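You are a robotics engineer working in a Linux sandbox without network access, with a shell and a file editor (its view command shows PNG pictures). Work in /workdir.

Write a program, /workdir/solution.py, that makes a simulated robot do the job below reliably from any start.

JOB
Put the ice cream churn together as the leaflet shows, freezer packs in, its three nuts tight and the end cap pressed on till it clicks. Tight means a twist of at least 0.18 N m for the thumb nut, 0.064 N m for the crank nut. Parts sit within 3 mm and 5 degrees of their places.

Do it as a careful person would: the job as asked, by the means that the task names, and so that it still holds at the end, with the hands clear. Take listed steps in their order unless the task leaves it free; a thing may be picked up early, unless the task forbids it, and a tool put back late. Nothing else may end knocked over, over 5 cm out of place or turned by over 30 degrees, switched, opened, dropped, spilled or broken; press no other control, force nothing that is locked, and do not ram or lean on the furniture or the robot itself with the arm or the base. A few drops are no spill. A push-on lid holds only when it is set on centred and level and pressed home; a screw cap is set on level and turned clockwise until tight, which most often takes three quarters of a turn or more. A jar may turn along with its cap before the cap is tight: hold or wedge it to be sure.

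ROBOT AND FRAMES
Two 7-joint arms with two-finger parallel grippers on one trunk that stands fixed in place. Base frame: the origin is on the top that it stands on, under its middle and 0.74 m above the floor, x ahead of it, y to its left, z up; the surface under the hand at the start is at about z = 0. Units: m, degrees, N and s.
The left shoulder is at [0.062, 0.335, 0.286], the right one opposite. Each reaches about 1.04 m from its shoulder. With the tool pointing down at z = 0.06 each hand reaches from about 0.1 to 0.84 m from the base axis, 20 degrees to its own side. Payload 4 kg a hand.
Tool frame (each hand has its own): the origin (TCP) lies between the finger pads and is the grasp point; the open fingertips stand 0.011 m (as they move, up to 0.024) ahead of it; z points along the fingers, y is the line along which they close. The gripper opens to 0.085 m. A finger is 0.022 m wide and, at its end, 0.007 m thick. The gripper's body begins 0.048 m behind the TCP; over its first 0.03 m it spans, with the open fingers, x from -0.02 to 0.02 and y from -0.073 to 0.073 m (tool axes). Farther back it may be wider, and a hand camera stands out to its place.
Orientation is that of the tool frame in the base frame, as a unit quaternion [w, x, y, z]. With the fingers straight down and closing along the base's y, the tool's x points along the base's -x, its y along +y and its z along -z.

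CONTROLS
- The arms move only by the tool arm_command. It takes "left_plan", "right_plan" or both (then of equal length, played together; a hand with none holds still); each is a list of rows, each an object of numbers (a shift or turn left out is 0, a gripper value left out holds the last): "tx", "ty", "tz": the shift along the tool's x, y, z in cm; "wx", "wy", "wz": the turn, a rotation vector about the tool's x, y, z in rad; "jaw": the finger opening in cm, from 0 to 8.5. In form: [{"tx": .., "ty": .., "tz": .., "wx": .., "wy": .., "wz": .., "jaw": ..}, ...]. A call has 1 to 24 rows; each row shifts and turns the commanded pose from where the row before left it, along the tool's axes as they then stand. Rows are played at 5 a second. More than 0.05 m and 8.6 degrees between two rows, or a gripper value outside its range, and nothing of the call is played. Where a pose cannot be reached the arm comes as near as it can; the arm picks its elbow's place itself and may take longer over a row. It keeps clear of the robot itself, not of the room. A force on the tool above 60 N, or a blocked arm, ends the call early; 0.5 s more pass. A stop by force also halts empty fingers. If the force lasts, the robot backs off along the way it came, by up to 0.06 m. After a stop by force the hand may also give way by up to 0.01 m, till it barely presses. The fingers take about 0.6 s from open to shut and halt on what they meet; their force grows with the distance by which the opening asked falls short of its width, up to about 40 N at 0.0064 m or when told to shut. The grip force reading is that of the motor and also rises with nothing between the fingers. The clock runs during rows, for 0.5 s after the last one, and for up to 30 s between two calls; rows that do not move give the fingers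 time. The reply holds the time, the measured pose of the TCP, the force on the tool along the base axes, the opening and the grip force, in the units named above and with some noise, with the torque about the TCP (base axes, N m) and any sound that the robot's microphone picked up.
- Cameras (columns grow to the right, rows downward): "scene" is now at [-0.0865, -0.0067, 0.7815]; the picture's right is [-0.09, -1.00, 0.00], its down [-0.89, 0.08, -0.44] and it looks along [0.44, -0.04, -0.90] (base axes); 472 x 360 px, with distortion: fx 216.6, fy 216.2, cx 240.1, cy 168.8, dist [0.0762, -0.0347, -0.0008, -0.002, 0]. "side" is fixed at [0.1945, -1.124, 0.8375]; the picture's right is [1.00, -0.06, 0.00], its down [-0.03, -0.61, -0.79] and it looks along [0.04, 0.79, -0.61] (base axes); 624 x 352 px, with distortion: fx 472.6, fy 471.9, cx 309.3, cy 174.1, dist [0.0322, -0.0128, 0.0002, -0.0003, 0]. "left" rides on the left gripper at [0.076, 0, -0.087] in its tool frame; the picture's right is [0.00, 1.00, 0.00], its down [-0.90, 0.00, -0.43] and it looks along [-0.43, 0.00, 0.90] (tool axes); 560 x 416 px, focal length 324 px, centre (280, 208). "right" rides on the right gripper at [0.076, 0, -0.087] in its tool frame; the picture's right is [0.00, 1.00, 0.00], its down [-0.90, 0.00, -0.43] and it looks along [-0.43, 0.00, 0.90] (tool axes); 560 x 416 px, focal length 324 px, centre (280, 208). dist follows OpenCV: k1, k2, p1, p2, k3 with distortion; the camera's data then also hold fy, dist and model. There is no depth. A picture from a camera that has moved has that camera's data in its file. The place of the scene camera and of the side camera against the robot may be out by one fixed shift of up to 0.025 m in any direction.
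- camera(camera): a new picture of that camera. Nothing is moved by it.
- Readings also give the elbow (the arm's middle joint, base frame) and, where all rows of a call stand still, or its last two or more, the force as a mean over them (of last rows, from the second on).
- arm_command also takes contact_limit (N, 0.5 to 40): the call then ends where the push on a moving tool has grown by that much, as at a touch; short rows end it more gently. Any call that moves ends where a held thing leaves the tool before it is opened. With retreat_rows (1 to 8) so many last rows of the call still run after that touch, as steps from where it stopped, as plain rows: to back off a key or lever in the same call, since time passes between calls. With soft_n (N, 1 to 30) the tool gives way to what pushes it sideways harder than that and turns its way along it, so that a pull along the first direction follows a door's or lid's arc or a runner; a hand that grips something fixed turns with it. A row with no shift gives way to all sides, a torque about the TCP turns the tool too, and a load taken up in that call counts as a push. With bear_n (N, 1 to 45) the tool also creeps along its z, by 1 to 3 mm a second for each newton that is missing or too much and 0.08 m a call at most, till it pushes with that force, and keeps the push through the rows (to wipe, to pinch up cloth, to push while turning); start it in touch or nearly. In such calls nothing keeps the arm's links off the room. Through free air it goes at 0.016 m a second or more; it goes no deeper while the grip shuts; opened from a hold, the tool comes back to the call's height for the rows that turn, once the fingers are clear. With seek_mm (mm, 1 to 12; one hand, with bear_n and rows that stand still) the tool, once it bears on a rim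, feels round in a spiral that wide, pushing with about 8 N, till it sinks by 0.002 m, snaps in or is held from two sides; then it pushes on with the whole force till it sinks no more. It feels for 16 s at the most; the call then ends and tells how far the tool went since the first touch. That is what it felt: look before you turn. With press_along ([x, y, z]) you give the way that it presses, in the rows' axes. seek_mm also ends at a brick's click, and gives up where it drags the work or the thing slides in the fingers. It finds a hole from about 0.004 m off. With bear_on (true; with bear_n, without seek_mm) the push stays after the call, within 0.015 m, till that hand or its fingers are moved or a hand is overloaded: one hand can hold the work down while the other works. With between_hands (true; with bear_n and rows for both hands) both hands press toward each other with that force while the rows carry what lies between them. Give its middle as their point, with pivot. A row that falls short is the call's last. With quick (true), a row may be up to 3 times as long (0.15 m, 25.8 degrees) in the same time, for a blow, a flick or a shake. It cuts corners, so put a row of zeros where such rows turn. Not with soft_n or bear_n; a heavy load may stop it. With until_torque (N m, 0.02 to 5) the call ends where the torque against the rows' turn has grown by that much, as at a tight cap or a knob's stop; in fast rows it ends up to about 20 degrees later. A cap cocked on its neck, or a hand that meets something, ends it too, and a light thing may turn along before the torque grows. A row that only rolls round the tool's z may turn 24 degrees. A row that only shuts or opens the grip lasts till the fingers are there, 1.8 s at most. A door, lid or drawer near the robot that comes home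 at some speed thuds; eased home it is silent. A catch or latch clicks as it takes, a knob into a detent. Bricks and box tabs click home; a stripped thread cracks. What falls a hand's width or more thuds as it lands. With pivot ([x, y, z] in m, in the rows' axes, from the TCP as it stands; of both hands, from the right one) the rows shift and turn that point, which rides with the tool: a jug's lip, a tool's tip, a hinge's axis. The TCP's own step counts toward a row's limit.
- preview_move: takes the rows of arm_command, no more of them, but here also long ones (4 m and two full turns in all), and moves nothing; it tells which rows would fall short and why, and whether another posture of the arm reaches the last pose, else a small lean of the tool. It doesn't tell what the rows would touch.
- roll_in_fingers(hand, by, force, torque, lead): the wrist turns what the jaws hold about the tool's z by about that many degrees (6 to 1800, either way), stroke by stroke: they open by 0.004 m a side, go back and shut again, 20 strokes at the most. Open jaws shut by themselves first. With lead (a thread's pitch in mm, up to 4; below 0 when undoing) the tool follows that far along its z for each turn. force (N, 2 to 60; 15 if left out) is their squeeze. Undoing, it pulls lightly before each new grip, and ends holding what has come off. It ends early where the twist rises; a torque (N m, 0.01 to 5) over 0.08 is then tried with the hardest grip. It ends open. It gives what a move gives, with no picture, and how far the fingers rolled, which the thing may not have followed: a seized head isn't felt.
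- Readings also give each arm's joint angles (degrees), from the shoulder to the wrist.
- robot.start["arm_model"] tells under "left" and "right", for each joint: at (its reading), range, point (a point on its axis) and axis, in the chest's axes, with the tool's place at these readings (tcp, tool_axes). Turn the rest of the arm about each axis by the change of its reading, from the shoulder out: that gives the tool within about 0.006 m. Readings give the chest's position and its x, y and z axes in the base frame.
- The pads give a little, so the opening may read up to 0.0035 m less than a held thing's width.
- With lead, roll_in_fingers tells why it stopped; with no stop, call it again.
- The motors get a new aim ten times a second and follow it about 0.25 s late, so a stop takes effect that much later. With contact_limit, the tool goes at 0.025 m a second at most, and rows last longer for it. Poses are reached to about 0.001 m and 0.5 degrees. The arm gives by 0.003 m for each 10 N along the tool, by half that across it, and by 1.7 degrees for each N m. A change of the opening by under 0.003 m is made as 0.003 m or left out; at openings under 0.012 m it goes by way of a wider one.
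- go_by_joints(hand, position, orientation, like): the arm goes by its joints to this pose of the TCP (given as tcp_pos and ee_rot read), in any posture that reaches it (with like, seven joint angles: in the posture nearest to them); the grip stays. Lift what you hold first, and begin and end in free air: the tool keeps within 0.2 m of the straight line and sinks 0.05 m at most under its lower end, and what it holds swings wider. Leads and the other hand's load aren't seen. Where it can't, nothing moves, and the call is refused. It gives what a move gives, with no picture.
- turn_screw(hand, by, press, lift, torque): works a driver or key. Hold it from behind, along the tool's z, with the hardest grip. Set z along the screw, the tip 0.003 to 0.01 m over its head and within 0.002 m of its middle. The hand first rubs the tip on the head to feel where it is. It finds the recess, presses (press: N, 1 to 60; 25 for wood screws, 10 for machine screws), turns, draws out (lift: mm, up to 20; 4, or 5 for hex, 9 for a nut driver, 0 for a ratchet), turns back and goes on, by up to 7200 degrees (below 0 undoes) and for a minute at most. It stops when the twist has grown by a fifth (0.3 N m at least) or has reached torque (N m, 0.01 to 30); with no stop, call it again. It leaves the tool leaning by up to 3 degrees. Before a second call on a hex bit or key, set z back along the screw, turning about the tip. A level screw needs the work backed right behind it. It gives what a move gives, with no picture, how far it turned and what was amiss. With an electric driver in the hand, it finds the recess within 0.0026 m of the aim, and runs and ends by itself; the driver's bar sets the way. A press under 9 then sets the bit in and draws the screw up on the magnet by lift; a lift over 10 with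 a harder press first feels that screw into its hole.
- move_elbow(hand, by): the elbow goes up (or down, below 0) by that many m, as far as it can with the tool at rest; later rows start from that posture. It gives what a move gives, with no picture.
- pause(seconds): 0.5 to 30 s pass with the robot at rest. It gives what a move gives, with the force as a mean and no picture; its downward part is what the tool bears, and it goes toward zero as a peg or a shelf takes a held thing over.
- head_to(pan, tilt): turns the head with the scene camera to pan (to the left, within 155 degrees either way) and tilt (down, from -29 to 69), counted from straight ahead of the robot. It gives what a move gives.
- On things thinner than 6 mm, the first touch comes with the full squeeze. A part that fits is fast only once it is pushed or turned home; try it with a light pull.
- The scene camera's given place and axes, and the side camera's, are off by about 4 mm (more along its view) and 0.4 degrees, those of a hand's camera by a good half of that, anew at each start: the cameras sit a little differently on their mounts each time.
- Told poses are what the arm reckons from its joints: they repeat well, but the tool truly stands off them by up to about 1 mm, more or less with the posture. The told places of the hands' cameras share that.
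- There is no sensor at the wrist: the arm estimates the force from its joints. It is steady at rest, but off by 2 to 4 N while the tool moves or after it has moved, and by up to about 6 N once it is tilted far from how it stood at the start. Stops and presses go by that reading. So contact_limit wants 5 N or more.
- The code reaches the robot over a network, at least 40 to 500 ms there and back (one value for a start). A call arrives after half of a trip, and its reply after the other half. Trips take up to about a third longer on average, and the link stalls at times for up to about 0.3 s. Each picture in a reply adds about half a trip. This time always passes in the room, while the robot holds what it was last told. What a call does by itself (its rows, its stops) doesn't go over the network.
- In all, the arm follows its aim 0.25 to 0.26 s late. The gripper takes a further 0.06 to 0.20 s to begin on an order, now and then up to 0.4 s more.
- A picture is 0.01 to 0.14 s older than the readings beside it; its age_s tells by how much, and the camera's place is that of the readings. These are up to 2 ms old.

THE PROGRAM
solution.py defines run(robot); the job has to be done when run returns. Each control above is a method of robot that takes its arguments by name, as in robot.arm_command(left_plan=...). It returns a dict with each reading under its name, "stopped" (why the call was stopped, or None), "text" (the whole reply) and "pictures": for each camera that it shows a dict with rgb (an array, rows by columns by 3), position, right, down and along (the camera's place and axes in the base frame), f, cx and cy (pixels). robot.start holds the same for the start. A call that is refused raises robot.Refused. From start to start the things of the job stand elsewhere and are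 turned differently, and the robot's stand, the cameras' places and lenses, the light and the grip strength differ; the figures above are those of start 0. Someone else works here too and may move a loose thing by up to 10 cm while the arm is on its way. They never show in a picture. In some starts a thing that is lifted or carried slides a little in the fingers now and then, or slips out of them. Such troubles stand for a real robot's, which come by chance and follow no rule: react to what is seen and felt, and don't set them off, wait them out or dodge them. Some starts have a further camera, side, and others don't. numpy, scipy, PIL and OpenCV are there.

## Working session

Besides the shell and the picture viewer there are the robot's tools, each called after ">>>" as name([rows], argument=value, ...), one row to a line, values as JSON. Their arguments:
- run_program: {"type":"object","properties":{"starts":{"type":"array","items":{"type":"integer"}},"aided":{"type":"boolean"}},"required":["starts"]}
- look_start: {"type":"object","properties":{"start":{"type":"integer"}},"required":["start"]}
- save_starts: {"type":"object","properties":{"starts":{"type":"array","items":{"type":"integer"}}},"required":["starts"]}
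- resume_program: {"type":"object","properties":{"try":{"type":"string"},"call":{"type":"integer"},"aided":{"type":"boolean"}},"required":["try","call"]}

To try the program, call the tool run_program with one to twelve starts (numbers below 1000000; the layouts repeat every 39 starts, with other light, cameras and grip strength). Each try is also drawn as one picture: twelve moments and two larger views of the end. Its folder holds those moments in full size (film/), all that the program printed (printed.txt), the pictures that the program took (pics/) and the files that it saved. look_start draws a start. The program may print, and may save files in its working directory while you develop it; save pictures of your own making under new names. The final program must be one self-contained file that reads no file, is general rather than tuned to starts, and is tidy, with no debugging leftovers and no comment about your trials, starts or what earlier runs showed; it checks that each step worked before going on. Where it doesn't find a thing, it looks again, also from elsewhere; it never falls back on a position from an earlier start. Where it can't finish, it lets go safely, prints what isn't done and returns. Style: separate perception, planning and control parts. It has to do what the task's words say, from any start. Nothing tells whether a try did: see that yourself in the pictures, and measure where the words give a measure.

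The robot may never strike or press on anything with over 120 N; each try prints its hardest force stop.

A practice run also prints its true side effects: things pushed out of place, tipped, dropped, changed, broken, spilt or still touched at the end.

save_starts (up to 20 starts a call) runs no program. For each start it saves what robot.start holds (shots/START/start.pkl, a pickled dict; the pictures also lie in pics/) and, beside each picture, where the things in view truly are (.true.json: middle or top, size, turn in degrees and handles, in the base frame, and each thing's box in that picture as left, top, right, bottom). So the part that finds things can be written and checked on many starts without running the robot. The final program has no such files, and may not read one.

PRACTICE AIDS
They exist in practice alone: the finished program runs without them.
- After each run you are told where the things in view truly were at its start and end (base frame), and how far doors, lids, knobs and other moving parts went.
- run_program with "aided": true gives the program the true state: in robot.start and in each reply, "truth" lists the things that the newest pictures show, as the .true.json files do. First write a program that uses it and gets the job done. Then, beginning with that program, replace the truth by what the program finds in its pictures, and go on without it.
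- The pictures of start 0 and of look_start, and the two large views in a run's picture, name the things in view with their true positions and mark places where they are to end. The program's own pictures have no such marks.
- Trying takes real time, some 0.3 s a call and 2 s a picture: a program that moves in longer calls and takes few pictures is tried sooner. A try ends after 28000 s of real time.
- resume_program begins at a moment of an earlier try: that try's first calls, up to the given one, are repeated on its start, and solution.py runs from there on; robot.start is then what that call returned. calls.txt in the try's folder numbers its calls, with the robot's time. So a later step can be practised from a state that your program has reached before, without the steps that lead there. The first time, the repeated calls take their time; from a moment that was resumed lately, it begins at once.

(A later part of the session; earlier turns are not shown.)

```bash
cd /workdir; cat src/55_space.py src/60_grasp.py
```

```text
# ======================================================================================
# Planning: room for a hand, its load and its arm
# ======================================================================================

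class Solid:
    """A union of convex bodies whose distance from points can be told."""

    FAR = 0.03

    def __init__(self, hulls):
        planes = [np.unique(ConvexHull(hull).equations.round(5), axis=0) for hull in hulls]
        self.starts = np.cumsum([0] + [len(group) for group in planes[:-1]])
        self.planes = np.concatenate(planes).astype(np.float32)
        self.corners = np.concatenate(hulls)
        self.low, self.high = self.corners.min(0) - self.FAR, self.corners.max(0) + self.FAR

    def distance(self, pose, points):
        local = apply(inverse(pose), points).astype(np.float32)
        local = local[((local > self.low) & (local < self.high)).all(1)]
        heights = self.planes[:, :3] @ local.T + self.planes[:, 3:]
        return float(np.maximum.reduceat(heights, self.starts).min(initial=self.FAR))


@lru_cache(maxsize=None)
def hand_solid(millimetres):
    return Solid(hand_hulls(millimetres * MM))


@lru_cache(maxsize=None)
def part_solid(kind):
    return Solid([kind.shape.corners])


def scattered(hull, count=400):
    """Points on the surface of a convex body."""
    faces = hull[ConvexHull(hull).simplices]
    weights = np.random.default_rng(0).dirichlet((1, 1, 1), count)
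    return np.r_[hull, np.einsum("nk,nkj->nj", weights, faces[np.arange(count) % len(faces)])]


class Space:
    """The things round an arm as points, dense near a focus, and the floor under them."""

    def __init__(self, scene, things, fixtures, focus=None):
        self.scene = scene
        groups = [*fixtures, *map(scattered, scene.clutter)]
        for thing in things:
            groups.append(apply(thing.pose, thing.kind.shape.coarse))
            if focus is not None:
                fine = apply(thing.pose, thing.kind.shape.fine)
                groups.append(fine[np.linalg.norm(fine - focus, axis=1) < 0.09])
        points = np.concatenate(groups)
        self.points = points[points[:, 2] > (BOARD + 1) * MM]
        self.tall = self.points[self.points[:, 2] > 0.2]
        if focus is not None:
            self.points = self.points[np.linalg.norm(self.points - focus, axis=1) < 0.42]

    def floor_room(self, solid, pose):
        corners = apply(pose, solid.corners)
        corners = corners[corners[:, 2] < corners[:, 2].min() + BOARD * MM]
        around = 3 * MM * np.array([(1, 0, 0), (-1, 0, 0), (0, 1, 0), (0, -1, 0)])
        return (corners[:, 2] - self.scene.floor(corners + around[:, None])).min()

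    def hand_room(self, tool, opening):
        return hand_solid(round(opening / MM)).distance(tool, self.points)

    def arm_room(self, kinematics, joints):
        """Distance of the upper arm's outer part and of the forearm from the tall things."""
        elbow, wrist, _ = kinematics.forward(joints)
        rooms = []
        for a, b in ((0.6 * kinematics.shoulder + 0.4 * elbow, elbow), (elbow, wrist)):
            along = np.clip((self.tall - a) @ (b - a) / ((b - a) @ (b - a)), 0, 1)
            rooms.append(np.linalg.norm(self.tall - a - along[:, None] * (b - a), axis=1).min())
        return min(*rooms, WALL - wrist[0]) - LINK_RADIUS

    def passable(self, kinematics, path, opening, load, room):
        """Whether the hand, the arm and a load (kind, pose in the tool frame) keep room on a path."""
        for joints in path:
            tool = kinematics.forward(joints)[2]
            bodies = [(hand_solid(round(opening / MM)), tool)]
            if load:
                bodies.append((part_solid(load[0]), tool @ load[1]))
            if self.arm_room(kinematics, joints) < 0.005 or any(
                    min(solid.distance(pose, self.points), self.floor_room(solid, pose)) < room
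                    for solid, pose in bodies):
                return False
        return True


def joint_path(start, end):
    return np.linspace(start, end, int(abs(end - start)[:6].max() / 3 + abs(end - start)[6] / 12) + 2)


def hops(kinematics, start, end):
    """A move of the joints, cut up so that the tool keeps near a straight line in each piece."""
    path = np.array([kinematics.forward(joints)[2][:3, 3] for joints in np.linspace(start, end, 9)])
    line = np.linspace(path[0], path[-1], 9)
    if np.linalg.norm(path - line, axis=1).max() < 0.13 and \
            path[:, 2].min() > line[:, 2].min() - 0.035:
        return [end]
    middle = (start + end) / 2
    return hops(kinematics, start, middle) + hops(kinematics, middle, end)


class Router:
    """Finds ways for an arm: straight up, across by the joints and straight down again."""

    TOP = 0.5

    def __init__(self, space, kinematics, opening, load):
        self.space, self.kinematics, self.opening, self.load = space, kinematics, opening, load

    def is_free(self, a, b, room):
        return self.space.passable(self.kinematics, joint_path(a, b), self.opening, self.load, room)

    def rises(self, joints):
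        """Postures that the hand passes on its way straight up, as (height, joints)."""
        tool = self.kinematics.forward(joints)[2]
        least = min(self.space.hand_room(tool, self.opening), 0.003) - 0.002
        found = [(tool[2, 3], joints)]
        for rise in np.arange(0.03, self.TOP - tool[2, 3], 0.03):
            above = self.kinematics.solve(raised(tool, rise))
            if above is None or self.space.hand_room(raised(tool, rise), self.opening) < least:
                break
            found.append((tool[2, 3] + rise, above))
        return found

    def across(self, starts, ends, room):
        """The lowest free move between two columns of postures, or None."""
        tried = set()
        for height in sorted(height for height, _ in starts + ends):
            pair = tuple(max(sum(z <= height for z, _ in column) - 1, 0) for column in (starts, ends))
            stops = [starts[pair[0]][1], ends[pair[1]][1]]
            if pair not in tried and self.is_free(*stops, room):
                return stops
            tried.add(pair)
        return None

    def climb(self, column, room):
        """A free move from a column of postures to one high above the table, or None."""
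        foot = self.kinematics.shoulder * [1, 1, 0]
        angle = bearing(self.kinematics.forward(column[0][1])[2][:3, 3] - foot)
        for (_, low), aside, reach in itertools.product(column, (0, 30, -30), (0.33, 0.45)):
            place = foot + reach * heading_vector(angle + aside) + 0.42 * UP
            high = self.kinematics.solve(shift(*place) @ pointing(angle + aside))
            if high is not None and self.is_free(low, high := np.r_[high[:6], low[6]], room):
                return [low, high]
        return None

    def route(self, joints, target):
        """The pose to rise to and the postures to swing through toward a target, or None."""
        end = self.kinematics.solve(target)
        if end is None:
            return None
        starts, ends = self.rises(joints), self.rises(end)
        for room in (0.02, 0.008, 0.002):
            stops = self.across(starts, ends, room)
            if not stops and (out := self.climb(starts, room)) and (back := self.climb(ends, room)):
                stops = out + back[::-1] if self.is_free(out[1], back[1], room) else None
            if stops:
                return self.kinematics.forward(stops[0])[2], [
                    hop for a, b in zip(stops, stops[1:]) for hop in hops(self.kinematics, a, b)]
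        return None


# ======================================================================================
# Planning: where to grip a part and how to bring it to its place
# ======================================================================================

PITCHES = (0, 10, -10, 20, -20, 30, -30, 38, -38, 45, -45, 52, -52, 60, -60, 75, -75, 90, -90)
STANDOFF = 0.07


def grasp_pose(hold, azimuth, pitch):
    """The tool in a part's frame, set so that the pads' lowest corner is at the hold's depth."""
    side = 1 if pitch >= 0 else -1
    corner = shift(-side * 11 * MM, 0, fingertip(hold.width * MM))
    aside = -side * (11 - abs(pitch) * 19 / 90) * heading_vector(azimuth + 90)
    point = (np.array(hold.point) + aside - hold.depth * UP) * MM
    return shift(*point) @ pointing(azimuth + 90, pitch) @ inverse(corner)


def squared(thing):
    """A thing's pose, with the y of a round one made level."""
    if thing.kind.turns or tilt_of(thing.pose) < 1:
        return thing.pose
    return thing.pose @ turn("z", bearing(thing.pose[2, :2]))


def crowding(room):
    return (max(0.012 - room, 0) / 0.004) ** 2


def cheapest(options):
    return min(filter(None, options), key=lambda option: option.cost, default=None)


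@dataclass
class Pick:
    """A way for an arm to grip a part that lies at a pose."""

    arm: object
    hold: Hold
    pitch: float
    part: np.ndarray
    tool: np.ndarray
    opening: float = 0.0
    cost: float = 0.0

    @property
    def in_hand(self):
        return inverse(self.tool) @ self.part

    @property
    def final(self):
        return self.hold.slant is not None and abs(self.pitch) <= self.hold.slant

    @property
    def standoff(self):
        return self.tool @ shift(z=-STANDOFF)


@dataclass
class Goals:
    """Poses to which a part may be brought from rise above; final if they are in the churn.

    The hand has to be free to roll by each of the rolls there.
    """

    poses: list
    rise: float = 0.05
    final: bool = False
    rolls: tuple = (0,)


@dataclass
class Transfer:
    """A pick of a thing and the pose, one of some goals, to which it brings the thing."""

    thing: Thing
    pick: Pick
    goals: Goals
    goal: np.ndarray
    cost: float


@dataclass
class Seat:
    """The place of a part on the one that carries it; heights are in mm above that place.

    The part meets the first thing at entry, is clear of the churn at clear and is let go at drop.
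    yaws are the turns about z that fit, aside is how far the hand stands back to see the seat
    and twist is the torque to which a nut is tightened.
    """

    kind: Kind
    carrier: Kind
    offset: np.ndarray
    entry: float
    clear: float
    yaws: tuple = tuple(range(0, 360, 15))
    drop: float = 0.0
    aside: float = 0.0
    twist: float = 0.0
    parent: Thing = None
    arms: tuple = ()

    @property
    def pose(self):
        return self.parent.pose @ metres(self.offset)

    @property
    def goals(self):
        return Goals([self.pose @ shift(z=self.drop * MM) @ turn("z", yaw) for yaw in self.yaws],
                     (self.clear - self.drop) * MM, True,
                     (0, 45, -45, 90, -90) if self.twist else (0,))

    def nearest(self, pose):
        """The place of release that takes the least turn from a pose of the part."""
        goals = self.goals.poses
        if self.kind.turns:
            return max(goals, key=lambda goal: goal[:3, 0] @ pose[:3, 0])
        return make_pose(swing(pose[:3, 2], goals[0][:3, 2])[:3, :3] @ pose[:3, :3], goals[0][:3, 3])


class Planner:
    """Chooses arms, grasps and routes in a scene."""

    GOOD = 12

    def __init__(self, scene, arms):
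        self.scene, self.arms, self.failures = scene, arms, []

    def other(self, arm):
        return self.arms[arm is self.arms[0]]

    def avoid(self, arm, tool):
        """Make a pose that did not work dearer for an arm."""
        self.failures.append((arm, tool))

    def space(self, arm, focus=None, without=(), posture=None, extra=()):
        """What surrounds an arm, with the other one parked or in a given posture."""
        other = self.other(arm)
        hulls = other.hulls(other.parking_joints if posture is None else posture)
        fixtures = [*MAST, scattered(MAST[1]), arm.hulls()[0], *hulls[:3], *extra,
                    *(scattered(hull, 40) for hull in hulls[3:])]
        things = [thing for thing in self.scene.things if thing not in without]
        return Space(self.scene, things, fixtures, focus)

    def route(self, arm, target):
        """A way for an arm from where it is now."""
        space = self.space(arm, posture=self.other(arm).joints)
        return Router(space, arm.kinematics, arm.opening, arm.burden).route(arm.joints, target)

    def reach_cost(self, arm, space, poses):
        """The cost of an arm's postures along straight moves through poses, or None."""
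        postures = [arm.kinematics.solve(pose) for pose in poses]
        if any(joints is None for joints in postures) or np.ptp(postures, axis=0).max() > 60:
            return None
        room = space.arm_room(arm.kinematics, postures[0])
        if room < 0.008:
            return None
        travel = abs(postures[0] - arm.joints) @ [2, 1, 0, 1, 1, 1, 0.5] / 500
        failures = sum(who is arm and gap(tool, poses[0]) < 0.015
                       and np.trace(tool[:3, :3].T @ poses[0][:3, :3]) > 2.92
                       for who, tool in self.failures)
        strain = max(map(arm.kinematics.strain, postures))
        return 2 * strain + crowding(room / 3) + travel + 7 * failures

    def picks(self, thing, arms, final):
        """The ways to grip a thing, cheapest first; with final, only those fit for assembly."""
        part, picks = squared(thing), []
        own = apply(part, thing.kind.shape.fine)
        for arm in arms:
            space = self.space(arm, apply(part, np.array(thing.kind.holds[0].point) * MM), [thing])
            for hold in thing.kind.holds:
                for azimuth, pitch in itertools.product(hold.azimuths, PITCHES):
                    pick = Pick(arm, hold, pitch, part, part @ grasp_pose(hold, azimuth, pitch))
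                    if (pick.final or not final) and self._make_room(pick, space, own):
                        picks.append(pick)
        return sorted(picks, key=lambda pick: pick.cost)

    def _make_room(self, pick, space, own):
        """Raise a pick clear of the floor and choose its opening; False if it cannot be made."""
        hold, slope = pick.hold, 180 - tilt_of(pick.tool)
        if slope > 62 or abs(pick.tool[2, 1]) > 0.45:
            return False
        cost = self.reach_cost(pick.arm, space, [pick.tool, pick.standoff, raised(pick.tool, 0.06)])
        if cost is None:
            return False
        shut, wide = (hand_solid(round(hold.width + extra)) for extra in (0, 14))
        lift = max(1.2 * MM - min(space.floor_room(hand, pick.tool) for hand in (shut, wide)), 0)
        if lift > 8 * MM or lift * abs(pick.part[2, 2]) > 0.6 * hold.depth * MM:
            return False
        pick.tool = raised(pick.tool, lift)
        way = [pick.tool @ shift(z=-back) for back in (0, 0.02, 0.045, STANDOFF)]
        options = []
        for extra in (14, 8):
            opening = (hold.width + extra) * MM
            room = min(space.hand_room(pose, opening) for pose in [*way, raised(pick.tool, 0.04)])
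            options.append((crowding(room) + (extra < 10), room, opening))
            if room > 0.008:
                break
        crowd, room, pick.opening = min(options)
        pick.cost = cost + crowd + lift / (2.5 * MM) + abs(pick.pitch) / 12 + (slope / 40) ** 2
        return room > 1.5 * MM and hand_solid(round(hold.width + 8)).distance(pick.tool, own) > 0

    def best_goal(self, arm, space, in_hand, width, goals):
        """The cheapest of the goals for a held part, as (cost, pose), or None."""
        options = []
        for index, goal in enumerate(goals.poses):
            tool = goal @ inverse(in_hand)
            if tilt_of(tool) > 115:
                cost = self.reach_cost(arm, space, [tool, raised(tool, goals.rise)])
                if cost is not None:
                    roll = abs(arm.kinematics.solve(tool)[6]) + max(goals.rolls)
                    options.append((cost + max(roll - 160, 0) / 10, index, tool))
        best = None
        for cost, index, tool in sorted(options):
            if best and cost > best[0]:
                break
            low = min(space.hand_room(tool @ turn("z", roll), width + 7 * MM) for roll in goals.rolls)
            high = min(space.hand_room(raised(tool, up), width + 7 * MM) for up in (0.008, 0.025, 0.05))
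            floor = space.floor_room(hand_solid(round(width / MM)), tool)
            cost += crowding(high) / 2
            if min(low, high) > 1.2 * MM and floor > 0.5 * MM and (not best or cost < best[0]):
                best = cost, goals.poses[index]
        return best

    def _best_transfer(self, thing, picks, goals):
        focus = apply(goals.poses[0], np.array(thing.kind.holds[0].point) * MM)
        spaces = {arm: self.space(arm, focus, [thing]) for arm in self.arms}
        best = None
        for pick in picks:
            if best and pick.cost > best.cost - 1:
                break
            found = self.best_goal(pick.arm, spaces[pick.arm], pick.in_hand, pick.hold.width * MM,
                                   goals)
            if found and (not best or pick.cost + found[0] < best.cost):
                best = Transfer(thing, pick, goals, found[1], pick.cost + found[0])
        return best

    def finishers(self, seat):
        """The arms that could fit a part into its seat."""
        hold = seat.kind.holds[0]
        focus = apply(seat.pose, np.array(hold.point) * MM)
        grasps = [inverse(grasp_pose(hold, hold.azimuths[0], pitch))
                  for pitch in PITCHES if abs(pitch) <= hold.slant]
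        spaces = {arm: self.space(arm, focus) for arm in seat.arms or self.arms}
        return tuple(arm for arm, space in spaces.items() if any(
            self.best_goal(arm, space, grasp, hold.width * MM, seat.goals) for grasp in grasps))

    def direct(self, thing, seat):
        """The best transfer of a thing straight to its seat, or None."""
        return self._best_transfer(thing, self.picks(thing, seat.arms, True), seat.goals)

    def free_spots(self, thing, givers, takers):
        """Level places with room for a thing, in easy reach of a giving and of a taking arm."""
        scene, radius = self.scene, thing.kind.shape.radius
        points = self.space(self.arms[0], without=[thing]).points
        tree = cKDTree(points[points[:, 2] < 0.2, :2])
        spots = []
        for x, y in itertools.product(np.arange(0.13, 0.56, 0.02), np.arange(-0.7, 0.71, 0.02)):
            spot = np.array([x, y, 0])
            room = tree.query(spot[:2])[0] - radius
            if room > 0.025 and scene.on_table(spot, radius + 0.05) and scene.is_level(
                    spot, radius + 0.015):
                strain = sum(min(max(abs(np.hypot(*(spot - arm.kinematics.shoulder)[:2]) - 0.46)
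                                     - 0.16, 0) for arm in arms) for arms in (givers, takers))
                cost = 40 * max(0.09 - room, 0) + 2 * np.linalg.norm(spot - thing.middle)
                spots.append((cost + 30 * strain, spot + scene.floor(spot) * UP))
        kept = []
        for _, spot in sorted(spots, key=lambda spot: spot[0]):
            if all(np.linalg.norm(spot - other) > 0.06 for other in kept):
                kept.append(spot)
        return kept[:14]

    @staticmethod
    def goals_at(kind, spot, rest, yaws=range(0, 360, 20)):
        """The poses of a part that rests on a spot."""
        middle = shift(*-apply(rest, kind.shape.middle)) @ rest
        return Goals([set_on(kind.shape, shift(*spot) @ turn("z", yaw) @ middle, spot[2])
                      for yaw in yaws])

    @staticmethod
    def _afterwards(transfer, plan, seat):
        """What a plan gives for a thing once it has been transferred."""
        thing = transfer.thing
        before, thing.pose = thing.pose, transfer.goal
        onward = plan(thing, seat)
        thing.pose = before
        return onward

    def stand_up(self, thing, seat):
        """A transfer to a spot on the table from which a thing can go to its seat, or None."""
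        picks = [pick for pick in self.picks(thing, self.arms, False) if abs(pick.pitch) < 65]
        if not picks or thing.kind is SHAFT:
            return None
        options = []
        for spot in self.free_spots(thing, {pick.arm for pick in picks}, seat.arms):
            transfer = self._best_transfer(thing, picks, self.goals_at(thing.kind, spot, np.eye(4)))
            if transfer and (onward := self._afterwards(transfer, self.direct, seat)):
                transfer.cost += onward.cost
                options.append(transfer)
                if len(options) > 2 or transfer.cost < picks[0].cost + 7:
                    break
        return cheapest(options)

    def lay_down(self, thing, seat):
        """A transfer that lays a thing where it can be taken up better, or None."""
        picks = self.picks(thing, self.arms, False)
        if not picks:
            return None
        lying = abs(tilt_of(thing.pose) - 90) < 10
        rest = make_pose(squared(thing)[:3, :3], 0) if lying else ON_SIDE
        plan = self.direct if thing.kind is SHAFT else self.stand_up
        for spot in self.free_spots(thing, {pick.arm for pick in picks}, self.arms)[:5]:
            options = [self._best_transfer(thing, picks, self.goals_at(
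                thing.kind, spot, rest, (yaw, yaw + 20, yaw + 40))) for yaw in range(0, 360, 60)]
            for transfer in sorted(filter(None, options), key=lambda option: option.cost):
                if self._afterwards(transfer, plan, seat):
                    return transfer
        return None

    def _choose(self, things, seat):
        direct = cheapest(self.direct(thing, seat) for thing in things)
        if direct and direct.cost < self.GOOD:
            return direct
        return (cheapest([direct, *(self.stand_up(thing, seat) for thing in things)])
                or cheapest(self.lay_down(thing, seat) for thing in things))

    def _has_routes(self, transfer):
        """Whether the arm can get to both ends of a transfer; an end that is shut in is avoided."""
        pick, arm = transfer.pick, transfer.pick.arm
        router = Router(self.space(arm, without=[transfer.thing]), arm.kinematics,
                        pick.hold.width * MM, (transfer.thing.kind, pick.in_hand))
        goal = transfer.goal @ inverse(pick.in_hand)
        for tool, start in ((pick.tool, pick.tool), (goal, raised(goal, transfer.goals.rise))):
            joints = arm.kinematics.solve(start)
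            if joints is None or not router.climb(router.rises(joints), 0.002):
                self.avoid(arm, tool)
                return False
        return True

    def transfer(self, things, seat):
        """The next move for one of some things: to the seat or else to a better spot; or None."""
        for _ in range(8):
            transfer = self._choose(things, seat)
            if transfer is None or self._has_routes(transfer):
                return transfer
        return None

    def spot_for_load(self, arm):
        """A pose on the table in which an arm can leave what it holds, or None."""
        load = arm.load
        thing = Thing(load.thing.kind, arm.part)
        rests = [np.eye(4)] * (thing.kind is not SHAFT) + [ON_SIDE, ON_END, ON_SIDE.T, ON_END.T]
        for rest, spot in itertools.product(rests, self.free_spots(thing, [arm], [arm])):
            goals = self.goals_at(thing.kind, spot, rest)
            space = self.space(arm, spot)
            if found := self.best_goal(arm, space, load.in_hand, load.hold.width * MM, goals):
                return found[1]
        return None

    def steadying(self, turner, crank):
        """How the other arm can hold the grip of a crank at a pose while one arm turns its nut."""
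        holder, hold = self.other(turner), GRIP.holds[0]
        heading = bearing(crank[:3, 3] - turner.kinematics.shoulder)
        turning = shift(*crank[:3, 3] + 0.035 * UP) @ pointing(heading)
        posture = turner.kinematics.solve(turning)
        if posture is None:
            return None
        hand = thinned(np.concatenate([scattered(hull, 60) for hull in hand_hulls(0.04)]), 0.015)
        swept = np.concatenate([apply(turning @ turn("z", roll), hand) for roll in range(0, 360, 12)])
        grip = crank @ metres(CRANK_PIN @ shift(z=8))
        space = self.space(holder, grip[:3, 3], self.scene.all_of(CRANK, GRIP), posture,
                           [thinned(np.r_[swept, swept + 0.03 * UP], 0.008)])
        picks = []
        for offset, slope, side in itertools.product(range(-45, 46, 15), (55, 65, 75, 85), (1, -1)):
            tool = grip @ grasp_pose(hold, offset + 90 * side, slope * side)
            pick = Pick(holder, hold, slope * side, grip, tool, (hold.width + 14) * MM)
            cost = self.reach_cost(holder, space, [tool, pick.standoff, raised(pick.standoff, 0.06)])
            room = cost is not None and min(space.hand_room(pose, pick.opening)
                                            for pose in (tool, pick.standoff))
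            if room > 0.008:
                pick.cost = cost + crowding(room / 2) + (offset / 30) ** 2
                picks.append(pick)
        return cheapest(picks)
```

```bash
cd /workdir; cat src/70_arm.py src/75_worker.py
```

```text
# ======================================================================================
# Control: moves of one arm
# ======================================================================================

class Trouble(Exception):
    """A step did not go as planned."""


def poses_between(start, target, pace):
    """Even steps from one pose to another."""
    angle = np.degrees(np.linalg.norm(step_of(inverse(start) @ target)[3:]))
    count = int(max(gap(start, target) / pace, angle / 8)) + 1
    return [blend(start, target, (index + 1) / count) for index in range(count)]


def row_of(start, target):
    step = step_of(inverse(start) @ target) * [100, 100, 100, 1, 1, 1]
    return dict(zip(("tx", "ty", "tz", "wx", "wy", "wz"), step.tolist()))


@dataclass
class Load:
    """A thing in a hand, with its pose in the tool frame."""

    thing: Thing
    hold: Hold
    in_hand: np.ndarray


class Arm:
    """An arm with its hand and its camera."""

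    def __init__(self, robot, side):
        self.robot, self.side, self.readings = robot, side, robot.start
        self.sign = 1 if side == "left" else -1
        self.kinematics = Kinematics(robot.start["arm_model"][side], robot.start["chest position"])
        self.camera = HandCamera(robot.start["pictures"][side], self.pose, self.opening)
        self.parking = shift(0.24, 0.66 * self.sign, 0.38) @ pointing(62 * self.sign)
        self.parking_joints = self.kinematics.solve(self.parking)
        self.load, self.lost = None, None

    @property
    def pose(self):
        w, x, y, z = self.readings[self.side + "_ee_rot"]
        return make_pose(Rotation.from_quat([x, y, z, w]).as_matrix(),
                         self.readings[self.side + "_tcp_pos"])

    @property
    def joints(self):
        return np.array(self.readings[self.side + "_joint angles"])

    @property
    def opening(self):
        return self.readings[self.side + "_width"]

    @property
    def burden(self):
        return self.load and (self.load.thing.kind, self.load.in_hand)

    @property
    def part(self):
        """The pose of the part in the hand."""
        return self.pose @ self.load.in_hand

    def hulls(self, joints=None):
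        return self.kinematics.hulls(self.joints if joints is None else joints, self.opening)

    def look(self):
        picture = self.robot.camera(camera=self.side)["pictures"][self.side]
        return self.camera.view(picture, self.opening)

    def call(self, control, **arguments):
        """Use a control of the robot and keep its readings; returns why it stopped, or None."""
        try:
            self.readings = control(**arguments)
        except self.robot.Refused as refusal:
            raise Trouble(f"the {self.side} arm refused a move: {refusal}") from refusal
        stopped = self.readings["stopped"]
        if self.load and ("left the tool" in (stopped or "")
                          or self.opening < (self.load.hold.width - 3.2) * MM):
            self.lost, self.load = Thing(self.load.thing.kind, self.part), None
            raise Trouble(f"the {self.lost.kind.name} slipped out of the fingers")
        return stopped

    def play(self, rows, **options):
        """Play rows of any number; returns why they were stopped, or None."""
        for first in range(0, len(rows), 24):
            plan = {self.side + "_plan": rows[first:first + 24]}
            if stopped := self.call(self.robot.arm_command, **plan, **options):
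                return stopped
        return None

    def _line(self, target, pace):
        """Rows for a straight move that eases into its end."""
        poses = [self.pose, *poses_between(self.pose, target, pace)]
        if gap(*poses[-2:]) > 0.012:
            poses[-1:] = [blend(*poses[-2:], share) for share in (0.6, 0.9, 1)]
        return [row_of(a, b) for a, b in zip(poses, poses[1:])]

    def glide(self, target, jaw=None):
        """Move on a straight line through free air."""
        rows = self._line(target, 0.03)
        if jaw is not None:
            rows[0]["jaw"] = jaw * 100
        if stopped := self.play(rows):
            raise Trouble(f"the {self.side} arm was stopped: {stopped}")

    def feel(self, target, pace=0.005):
        """Move gently toward a pose; returns whether something was touched."""
        return bool(self.play(self._line(target, pace), contact_limit=7))

    def set_jaw(self, opening):
        self.play([{"jaw": float(np.clip(opening * 100, 0, 8.5))}])

    def swing_to(self, joints):
        """Move by the joints to a posture."""
        target = self.kinematics.forward(joints)[2]
        x, y, z, w = Rotation.from_matrix(target[:3, :3]).as_quat().tolist()
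        if stopped := self.call(self.robot.go_by_joints, hand=self.side, like=joints.tolist(),
                                position=target[:3, 3].tolist(), orientation=[w, x, y, z]):
            raise Trouble(f"the {self.side} arm was stopped: {stopped}")

    def press(self, force, **options):
        """Push straight down with a force; returns whether a click was heard."""
        down = (-self.pose[2, :3]).tolist()
        self.play([{"tz": 0}] * 10, bear_n=force, press_along=down, **options)
        return "click" in self.readings["text"]

    def roll(self, degrees, **options):
        """Turn a nut between the fingers; returns whether the torque asked for was reached."""
        lead = float(np.sign(degrees))
        stopped = self.call(self.robot.roll_in_fingers, hand=self.side, by=degrees, lead=lead,
                            **options)
        return "torque asked for" in (stopped or "")


# ======================================================================================
# Control: looking, travelling, gripping and putting down
# ======================================================================================

# Where a hand's camera stands for a survey: x, y toward the arm's own side, and the pitch.
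STATIONS = ((0.23, 0.10, 15), (0.42, 0.10, 20), (0.44, 0.33, 20), (0.28, 0.30, 5),
            (0.37, 0.53, 18), (0.17, 0.55, 8))
FURTHER_STATIONS = ((0.15, 0.02, 12), (0.33, -0.02, 15), (0.50, 0.22, 15), (0.33, 0.20, 5),
                    (0.47, 0.48, 15), (0.27, 0.46, 0), (0.28, 0.68, 15), (0.08, 0.60, 5))


class Worker:
    """Both arms at the table, with what they know of it."""

    def __init__(self, robot):
        self.arms = [Arm(robot, side) for side in ("left", "right")]
        self.scene = Scene()
        self.planner = Planner(self.scene, self.arms)
        self.other = self.planner.other

    def look(self, arm):
        view = arm.look()
        view.tint = arm.camera.tint
        view.robot = [*MAST, *arm.hulls()[:2], *self.other(arm).hulls(),
                      *hulls_of(*gripper_bodies(view)[0])]
        if arm.load:
            view.robot += hulls_of(arm.load.thing.kind.shape, view.tool @ arm.load.in_hand)
        return view

    def travel(self, arm, target):
        """Bring the tool to a pose in free air, over whatever is in the way."""
        route = self.planner.route(arm, target)
        if route is None:
            raise Trouble(f"the {arm.side} arm has no free way")
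        rise, stops = route
        if gap(rise, arm.kinematics.forward(arm.joints)[2]) > 0.002:
            arm.glide(raised(arm.pose, rise[2, 3] - arm.pose[2, 3]))
        for joints in stops:
            arm.swing_to(joints)
        if gap(target, arm.pose) > 0.003:
            arm.glide(target)
        if gap(target, arm.pose) > 0.01:
            raise Trouble(f"the {arm.side} arm fell short")

    def park(self, arm):
        if gap(arm.pose, arm.parking) > 0.03:
            self.travel(arm, arm.parking)

    def view_from(self, arm, x, y, pitch, height=0.46):
        """A picture with the hand's camera over a point, or None if it cannot get there."""
        axes = pointing(bearing(np.array([x, y]) - arm.kinematics.shoulder[:2]), pitch)
        target = shift(*([x, y, height] - apply(axes, arm.camera.mount[:3, 3]))) @ axes
        if self.planner.route(arm, target) is None:
            return None
        self.travel(arm, target)
        return self.look(arm)

    def survey(self, stations):
        """Pictures of the whole table from above, taken by one hand after the other."""
        views = []
        for arm in self.arms:
            self.park(self.other(arm))
            arm.set_jaw(0.085)
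            own = [view for x, y, pitch in stations[::arm.sign]
                   if (view := self.view_from(arm, x, y * arm.sign, pitch))]
            if arm.camera.tint is None:
                arm.camera.tint = table_tint(own)
            for view in own:
                view.tint = arm.camera.tint
            views += own
        return views

    def overlook(self, arm, point):
        """Pictures of the surroundings of a point, from above and from several sides."""
        views = []
        for angle in range(0, 360, 90):
            x, y, _ = point + 0.09 * heading_vector(angle)
            if view := self.view_from(arm, x, y, 18, 0.42):
                views.append(view)
        return views

    def take_stock(self):
        """Find the table and all things on it."""
        views = self.survey(STATIONS)
        self.scene.outline_table(views)
        self.scene.stock(views)
        if any(len(self.scene.all_of(kind)) < kind.count for kind in SEARCH_ORDER):
            self.scene.stock(views + self.survey(FURTHER_STATIONS))

    def search(self, kind, arm=None, near=None):
        """Look for a missing thing: round a point if one is given, and then everywhere."""
        if arm:
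            thing = self.scene.find(kind, self.overlook(arm, near), near, 0.25)
            if thing and thing.score >= Scene.SURE:
                self.scene.things.append(thing)
                return
        views = []
        for stations, least in ((STATIONS, 0.6), (FURTHER_STATIONS, Scene.LIKELY)):
            views += self.survey(stations)
            thing = self.scene.find(kind, views)
            if thing and thing.score >= least:
                self.scene.things.append(thing)
                return
        raise Trouble(f"the {kind.name} is nowhere to be seen")

    def side_view(self, arm, thing):
        """A picture of a thing from another direction than the hand now sees it."""
        space = self.planner.space(arm, posture=self.other(arm).joints)
        start = arm.pose
        for angle, axis in itertools.product((25, -25, 15, -15), "xy"):
            pivot = make_pose(start[:3, :3], thing.middle)
            pose = pivot @ turn(axis, angle) @ inverse(pivot) @ raised(start, 0.03)
            path = [arm.kinematics.solve(blend(start, pose, share)) for share in (0.3, 0.6, 1)]
            if all(joints is not None for joints in path) and space.passable(
                    arm.kinematics, path, arm.opening, None, 0.012):
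                arm.glide(pose)
                view = self.look(arm)
                arm.glide(start)
                return [view]
        return []

    def inspect(self, arm, thing):
        """Measure a thing from close by; one that is not there counts as lost."""
        views, before = [self.look(arm)], thing.pose
        seen = self.scene.update(thing, views)
        plain = tilt_of(thing.pose) < 1 and self.scene.is_level(
            thing.middle, np.hypot(*thing.kind.shape.high[:2]) + 0.004)
        if not seen or not (plain or gap(before, thing.pose) < 1.5 * MM):
            seen = self.scene.update(thing, views + self.side_view(arm, thing))
        if not seen:
            self.scene.things.remove(thing)
            self.scene.ghosts.append(thing)
            arm.lost = thing
            raise Trouble(f"the {thing.kind.name} is not where it was")

    def approach(self, things, seat):
        """Bring a hand over one of some things and check it from there; returns the transfer."""
        for attempt in range(5):
            transfer = self.planner.transfer(things, seat)
            if transfer is None:
                raise Trouble(f"the {seat.kind.name} cannot be gripped where it lies")
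            pick, arm, things = transfer.pick, transfer.pick.arm, [transfer.thing]
            step = step_of(inverse(arm.pose) @ pick.standoff)
            if attempt and np.linalg.norm(step[:3]) < 0.02 and np.linalg.norm(step[3:]) < 0.6:
                return transfer
            self.park(self.other(arm))
            if abs(arm.opening - pick.opening) > 0.02:
                arm.set_jaw(pick.opening)
            with self.on_trial(arm, pick.tool):
                self.travel(arm, pick.standoff)
            self.inspect(arm, transfer.thing)
        raise Trouble(f"the {seat.kind.name} is hard to make out")

    @contextmanager
    def on_trial(self, arm, tool):
        """A pose of the tool that leads to trouble is avoided afterwards."""
        try:
            yield
        except Trouble:
            if not arm.lost:
                self.planner.avoid(arm, tool)
            raise

    def close_on(self, pick):
        """Move in from the standoff and shut the fingers; backs out if the part is not met."""
        arm = pick.arm
        arm.glide(pick.standoff, jaw=pick.opening)
        if not arm.feel(pick.tool @ shift(z=-0.015)):
            arm.feel(pick.tool, 0.003)
        if gap(arm.pose, pick.tool) < 2.5 * MM:
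            arm.set_jaw(0)
            if abs(arm.opening / MM + 0.4 - pick.hold.width) < 2.5:
                return
            arm.set_jaw(pick.opening)
        arm.glide(pick.standoff)
        raise Trouble(f"the {arm.side} hand missed its grip")

    def grip(self, thing, pick):
        arm = pick.arm
        with self.on_trial(arm, pick.tool):
            self.close_on(pick)
        in_hand = inverse(arm.pose) @ pick.part
        off_centre = apply(in_hand, np.array(pick.hold.point) * MM)[1]
        arm.load = Load(thing, pick.hold, shift(y=-off_centre) @ in_hand)
        self.scene.things.remove(thing)

    def check_load(self, arm, view):
        """Measure how a part sits in the hand."""
        load = arm.load
        near = [thing.body for thing in self.scene.things if gap(thing.pose, view.tool) < 0.3]
        fit = fit_in_hand(load.thing.kind, load.hold, view.tool @ load.in_hand, view, near)
        load.in_hand = inverse(view.tool) @ fit.pose
        return fit

    def let_go(self, arm, pose):
        """Open the fingers on a part that is then at a pose."""
        load, arm.load = arm.load, None
        load.thing.pose = pose
        self.scene.things.append(load.thing)
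        arm.set_jaw((load.hold.width + 7) * MM)

    def put_down(self, arm, goal):
        """Set the part in a hand down on the table."""
        with self.on_trial(arm, goal @ inverse(arm.load.in_hand)):
            self.travel(arm, raised(goal, 0.04) @ inverse(arm.load.in_hand))
        self.check_load(arm, self.look(arm))
        tool = goal @ inverse(arm.load.in_hand)
        if not arm.feel(raised(tool, 0.008)):
            arm.feel(raised(tool, -4 * MM), 0.002)
        if arm.pose[2, 3] - tool[2, 3] > 5 * MM:
            self.planner.avoid(arm, tool)
            raise Trouble("something is in the way on the table")
        self.let_go(arm, goal)
        arm.glide(raised(arm.pose, 0.05))

    def fetch(self, things, seat):
        """Take one of some things so that it can go to a seat; returns the arm and the goal."""
        for _ in range(5):
            transfer = self.approach(things, seat)
            self.grip(transfer.thing, transfer.pick)
            if transfer.goals.final:
                return transfer.pick.arm, transfer.goal
            self.put_down(transfer.pick.arm, transfer.goal)
            things = [transfer.thing]
        raise Trouble(f"the {seat.kind.name} could not be stood up")

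    def recover(self):
        """After trouble: put down what is held, and look for what was lost."""
        for arm in self.arms:
            if arm.load:
                goal = self.planner.spot_for_load(arm)
                if goal is None:
                    raise Trouble(f"there is no room for the {arm.load.thing.kind.name}")
                self.put_down(arm, goal)
            if arm.lost:
                lost, arm.lost = arm.lost, None
                if arm.pose[2, 3] < 0.25:
                    arm.feel(raised(arm.pose, 0.08))
                arm.set_jaw(0.07)
                self.search(lost.kind, arm, lost.middle * [1, 1, 0])
```

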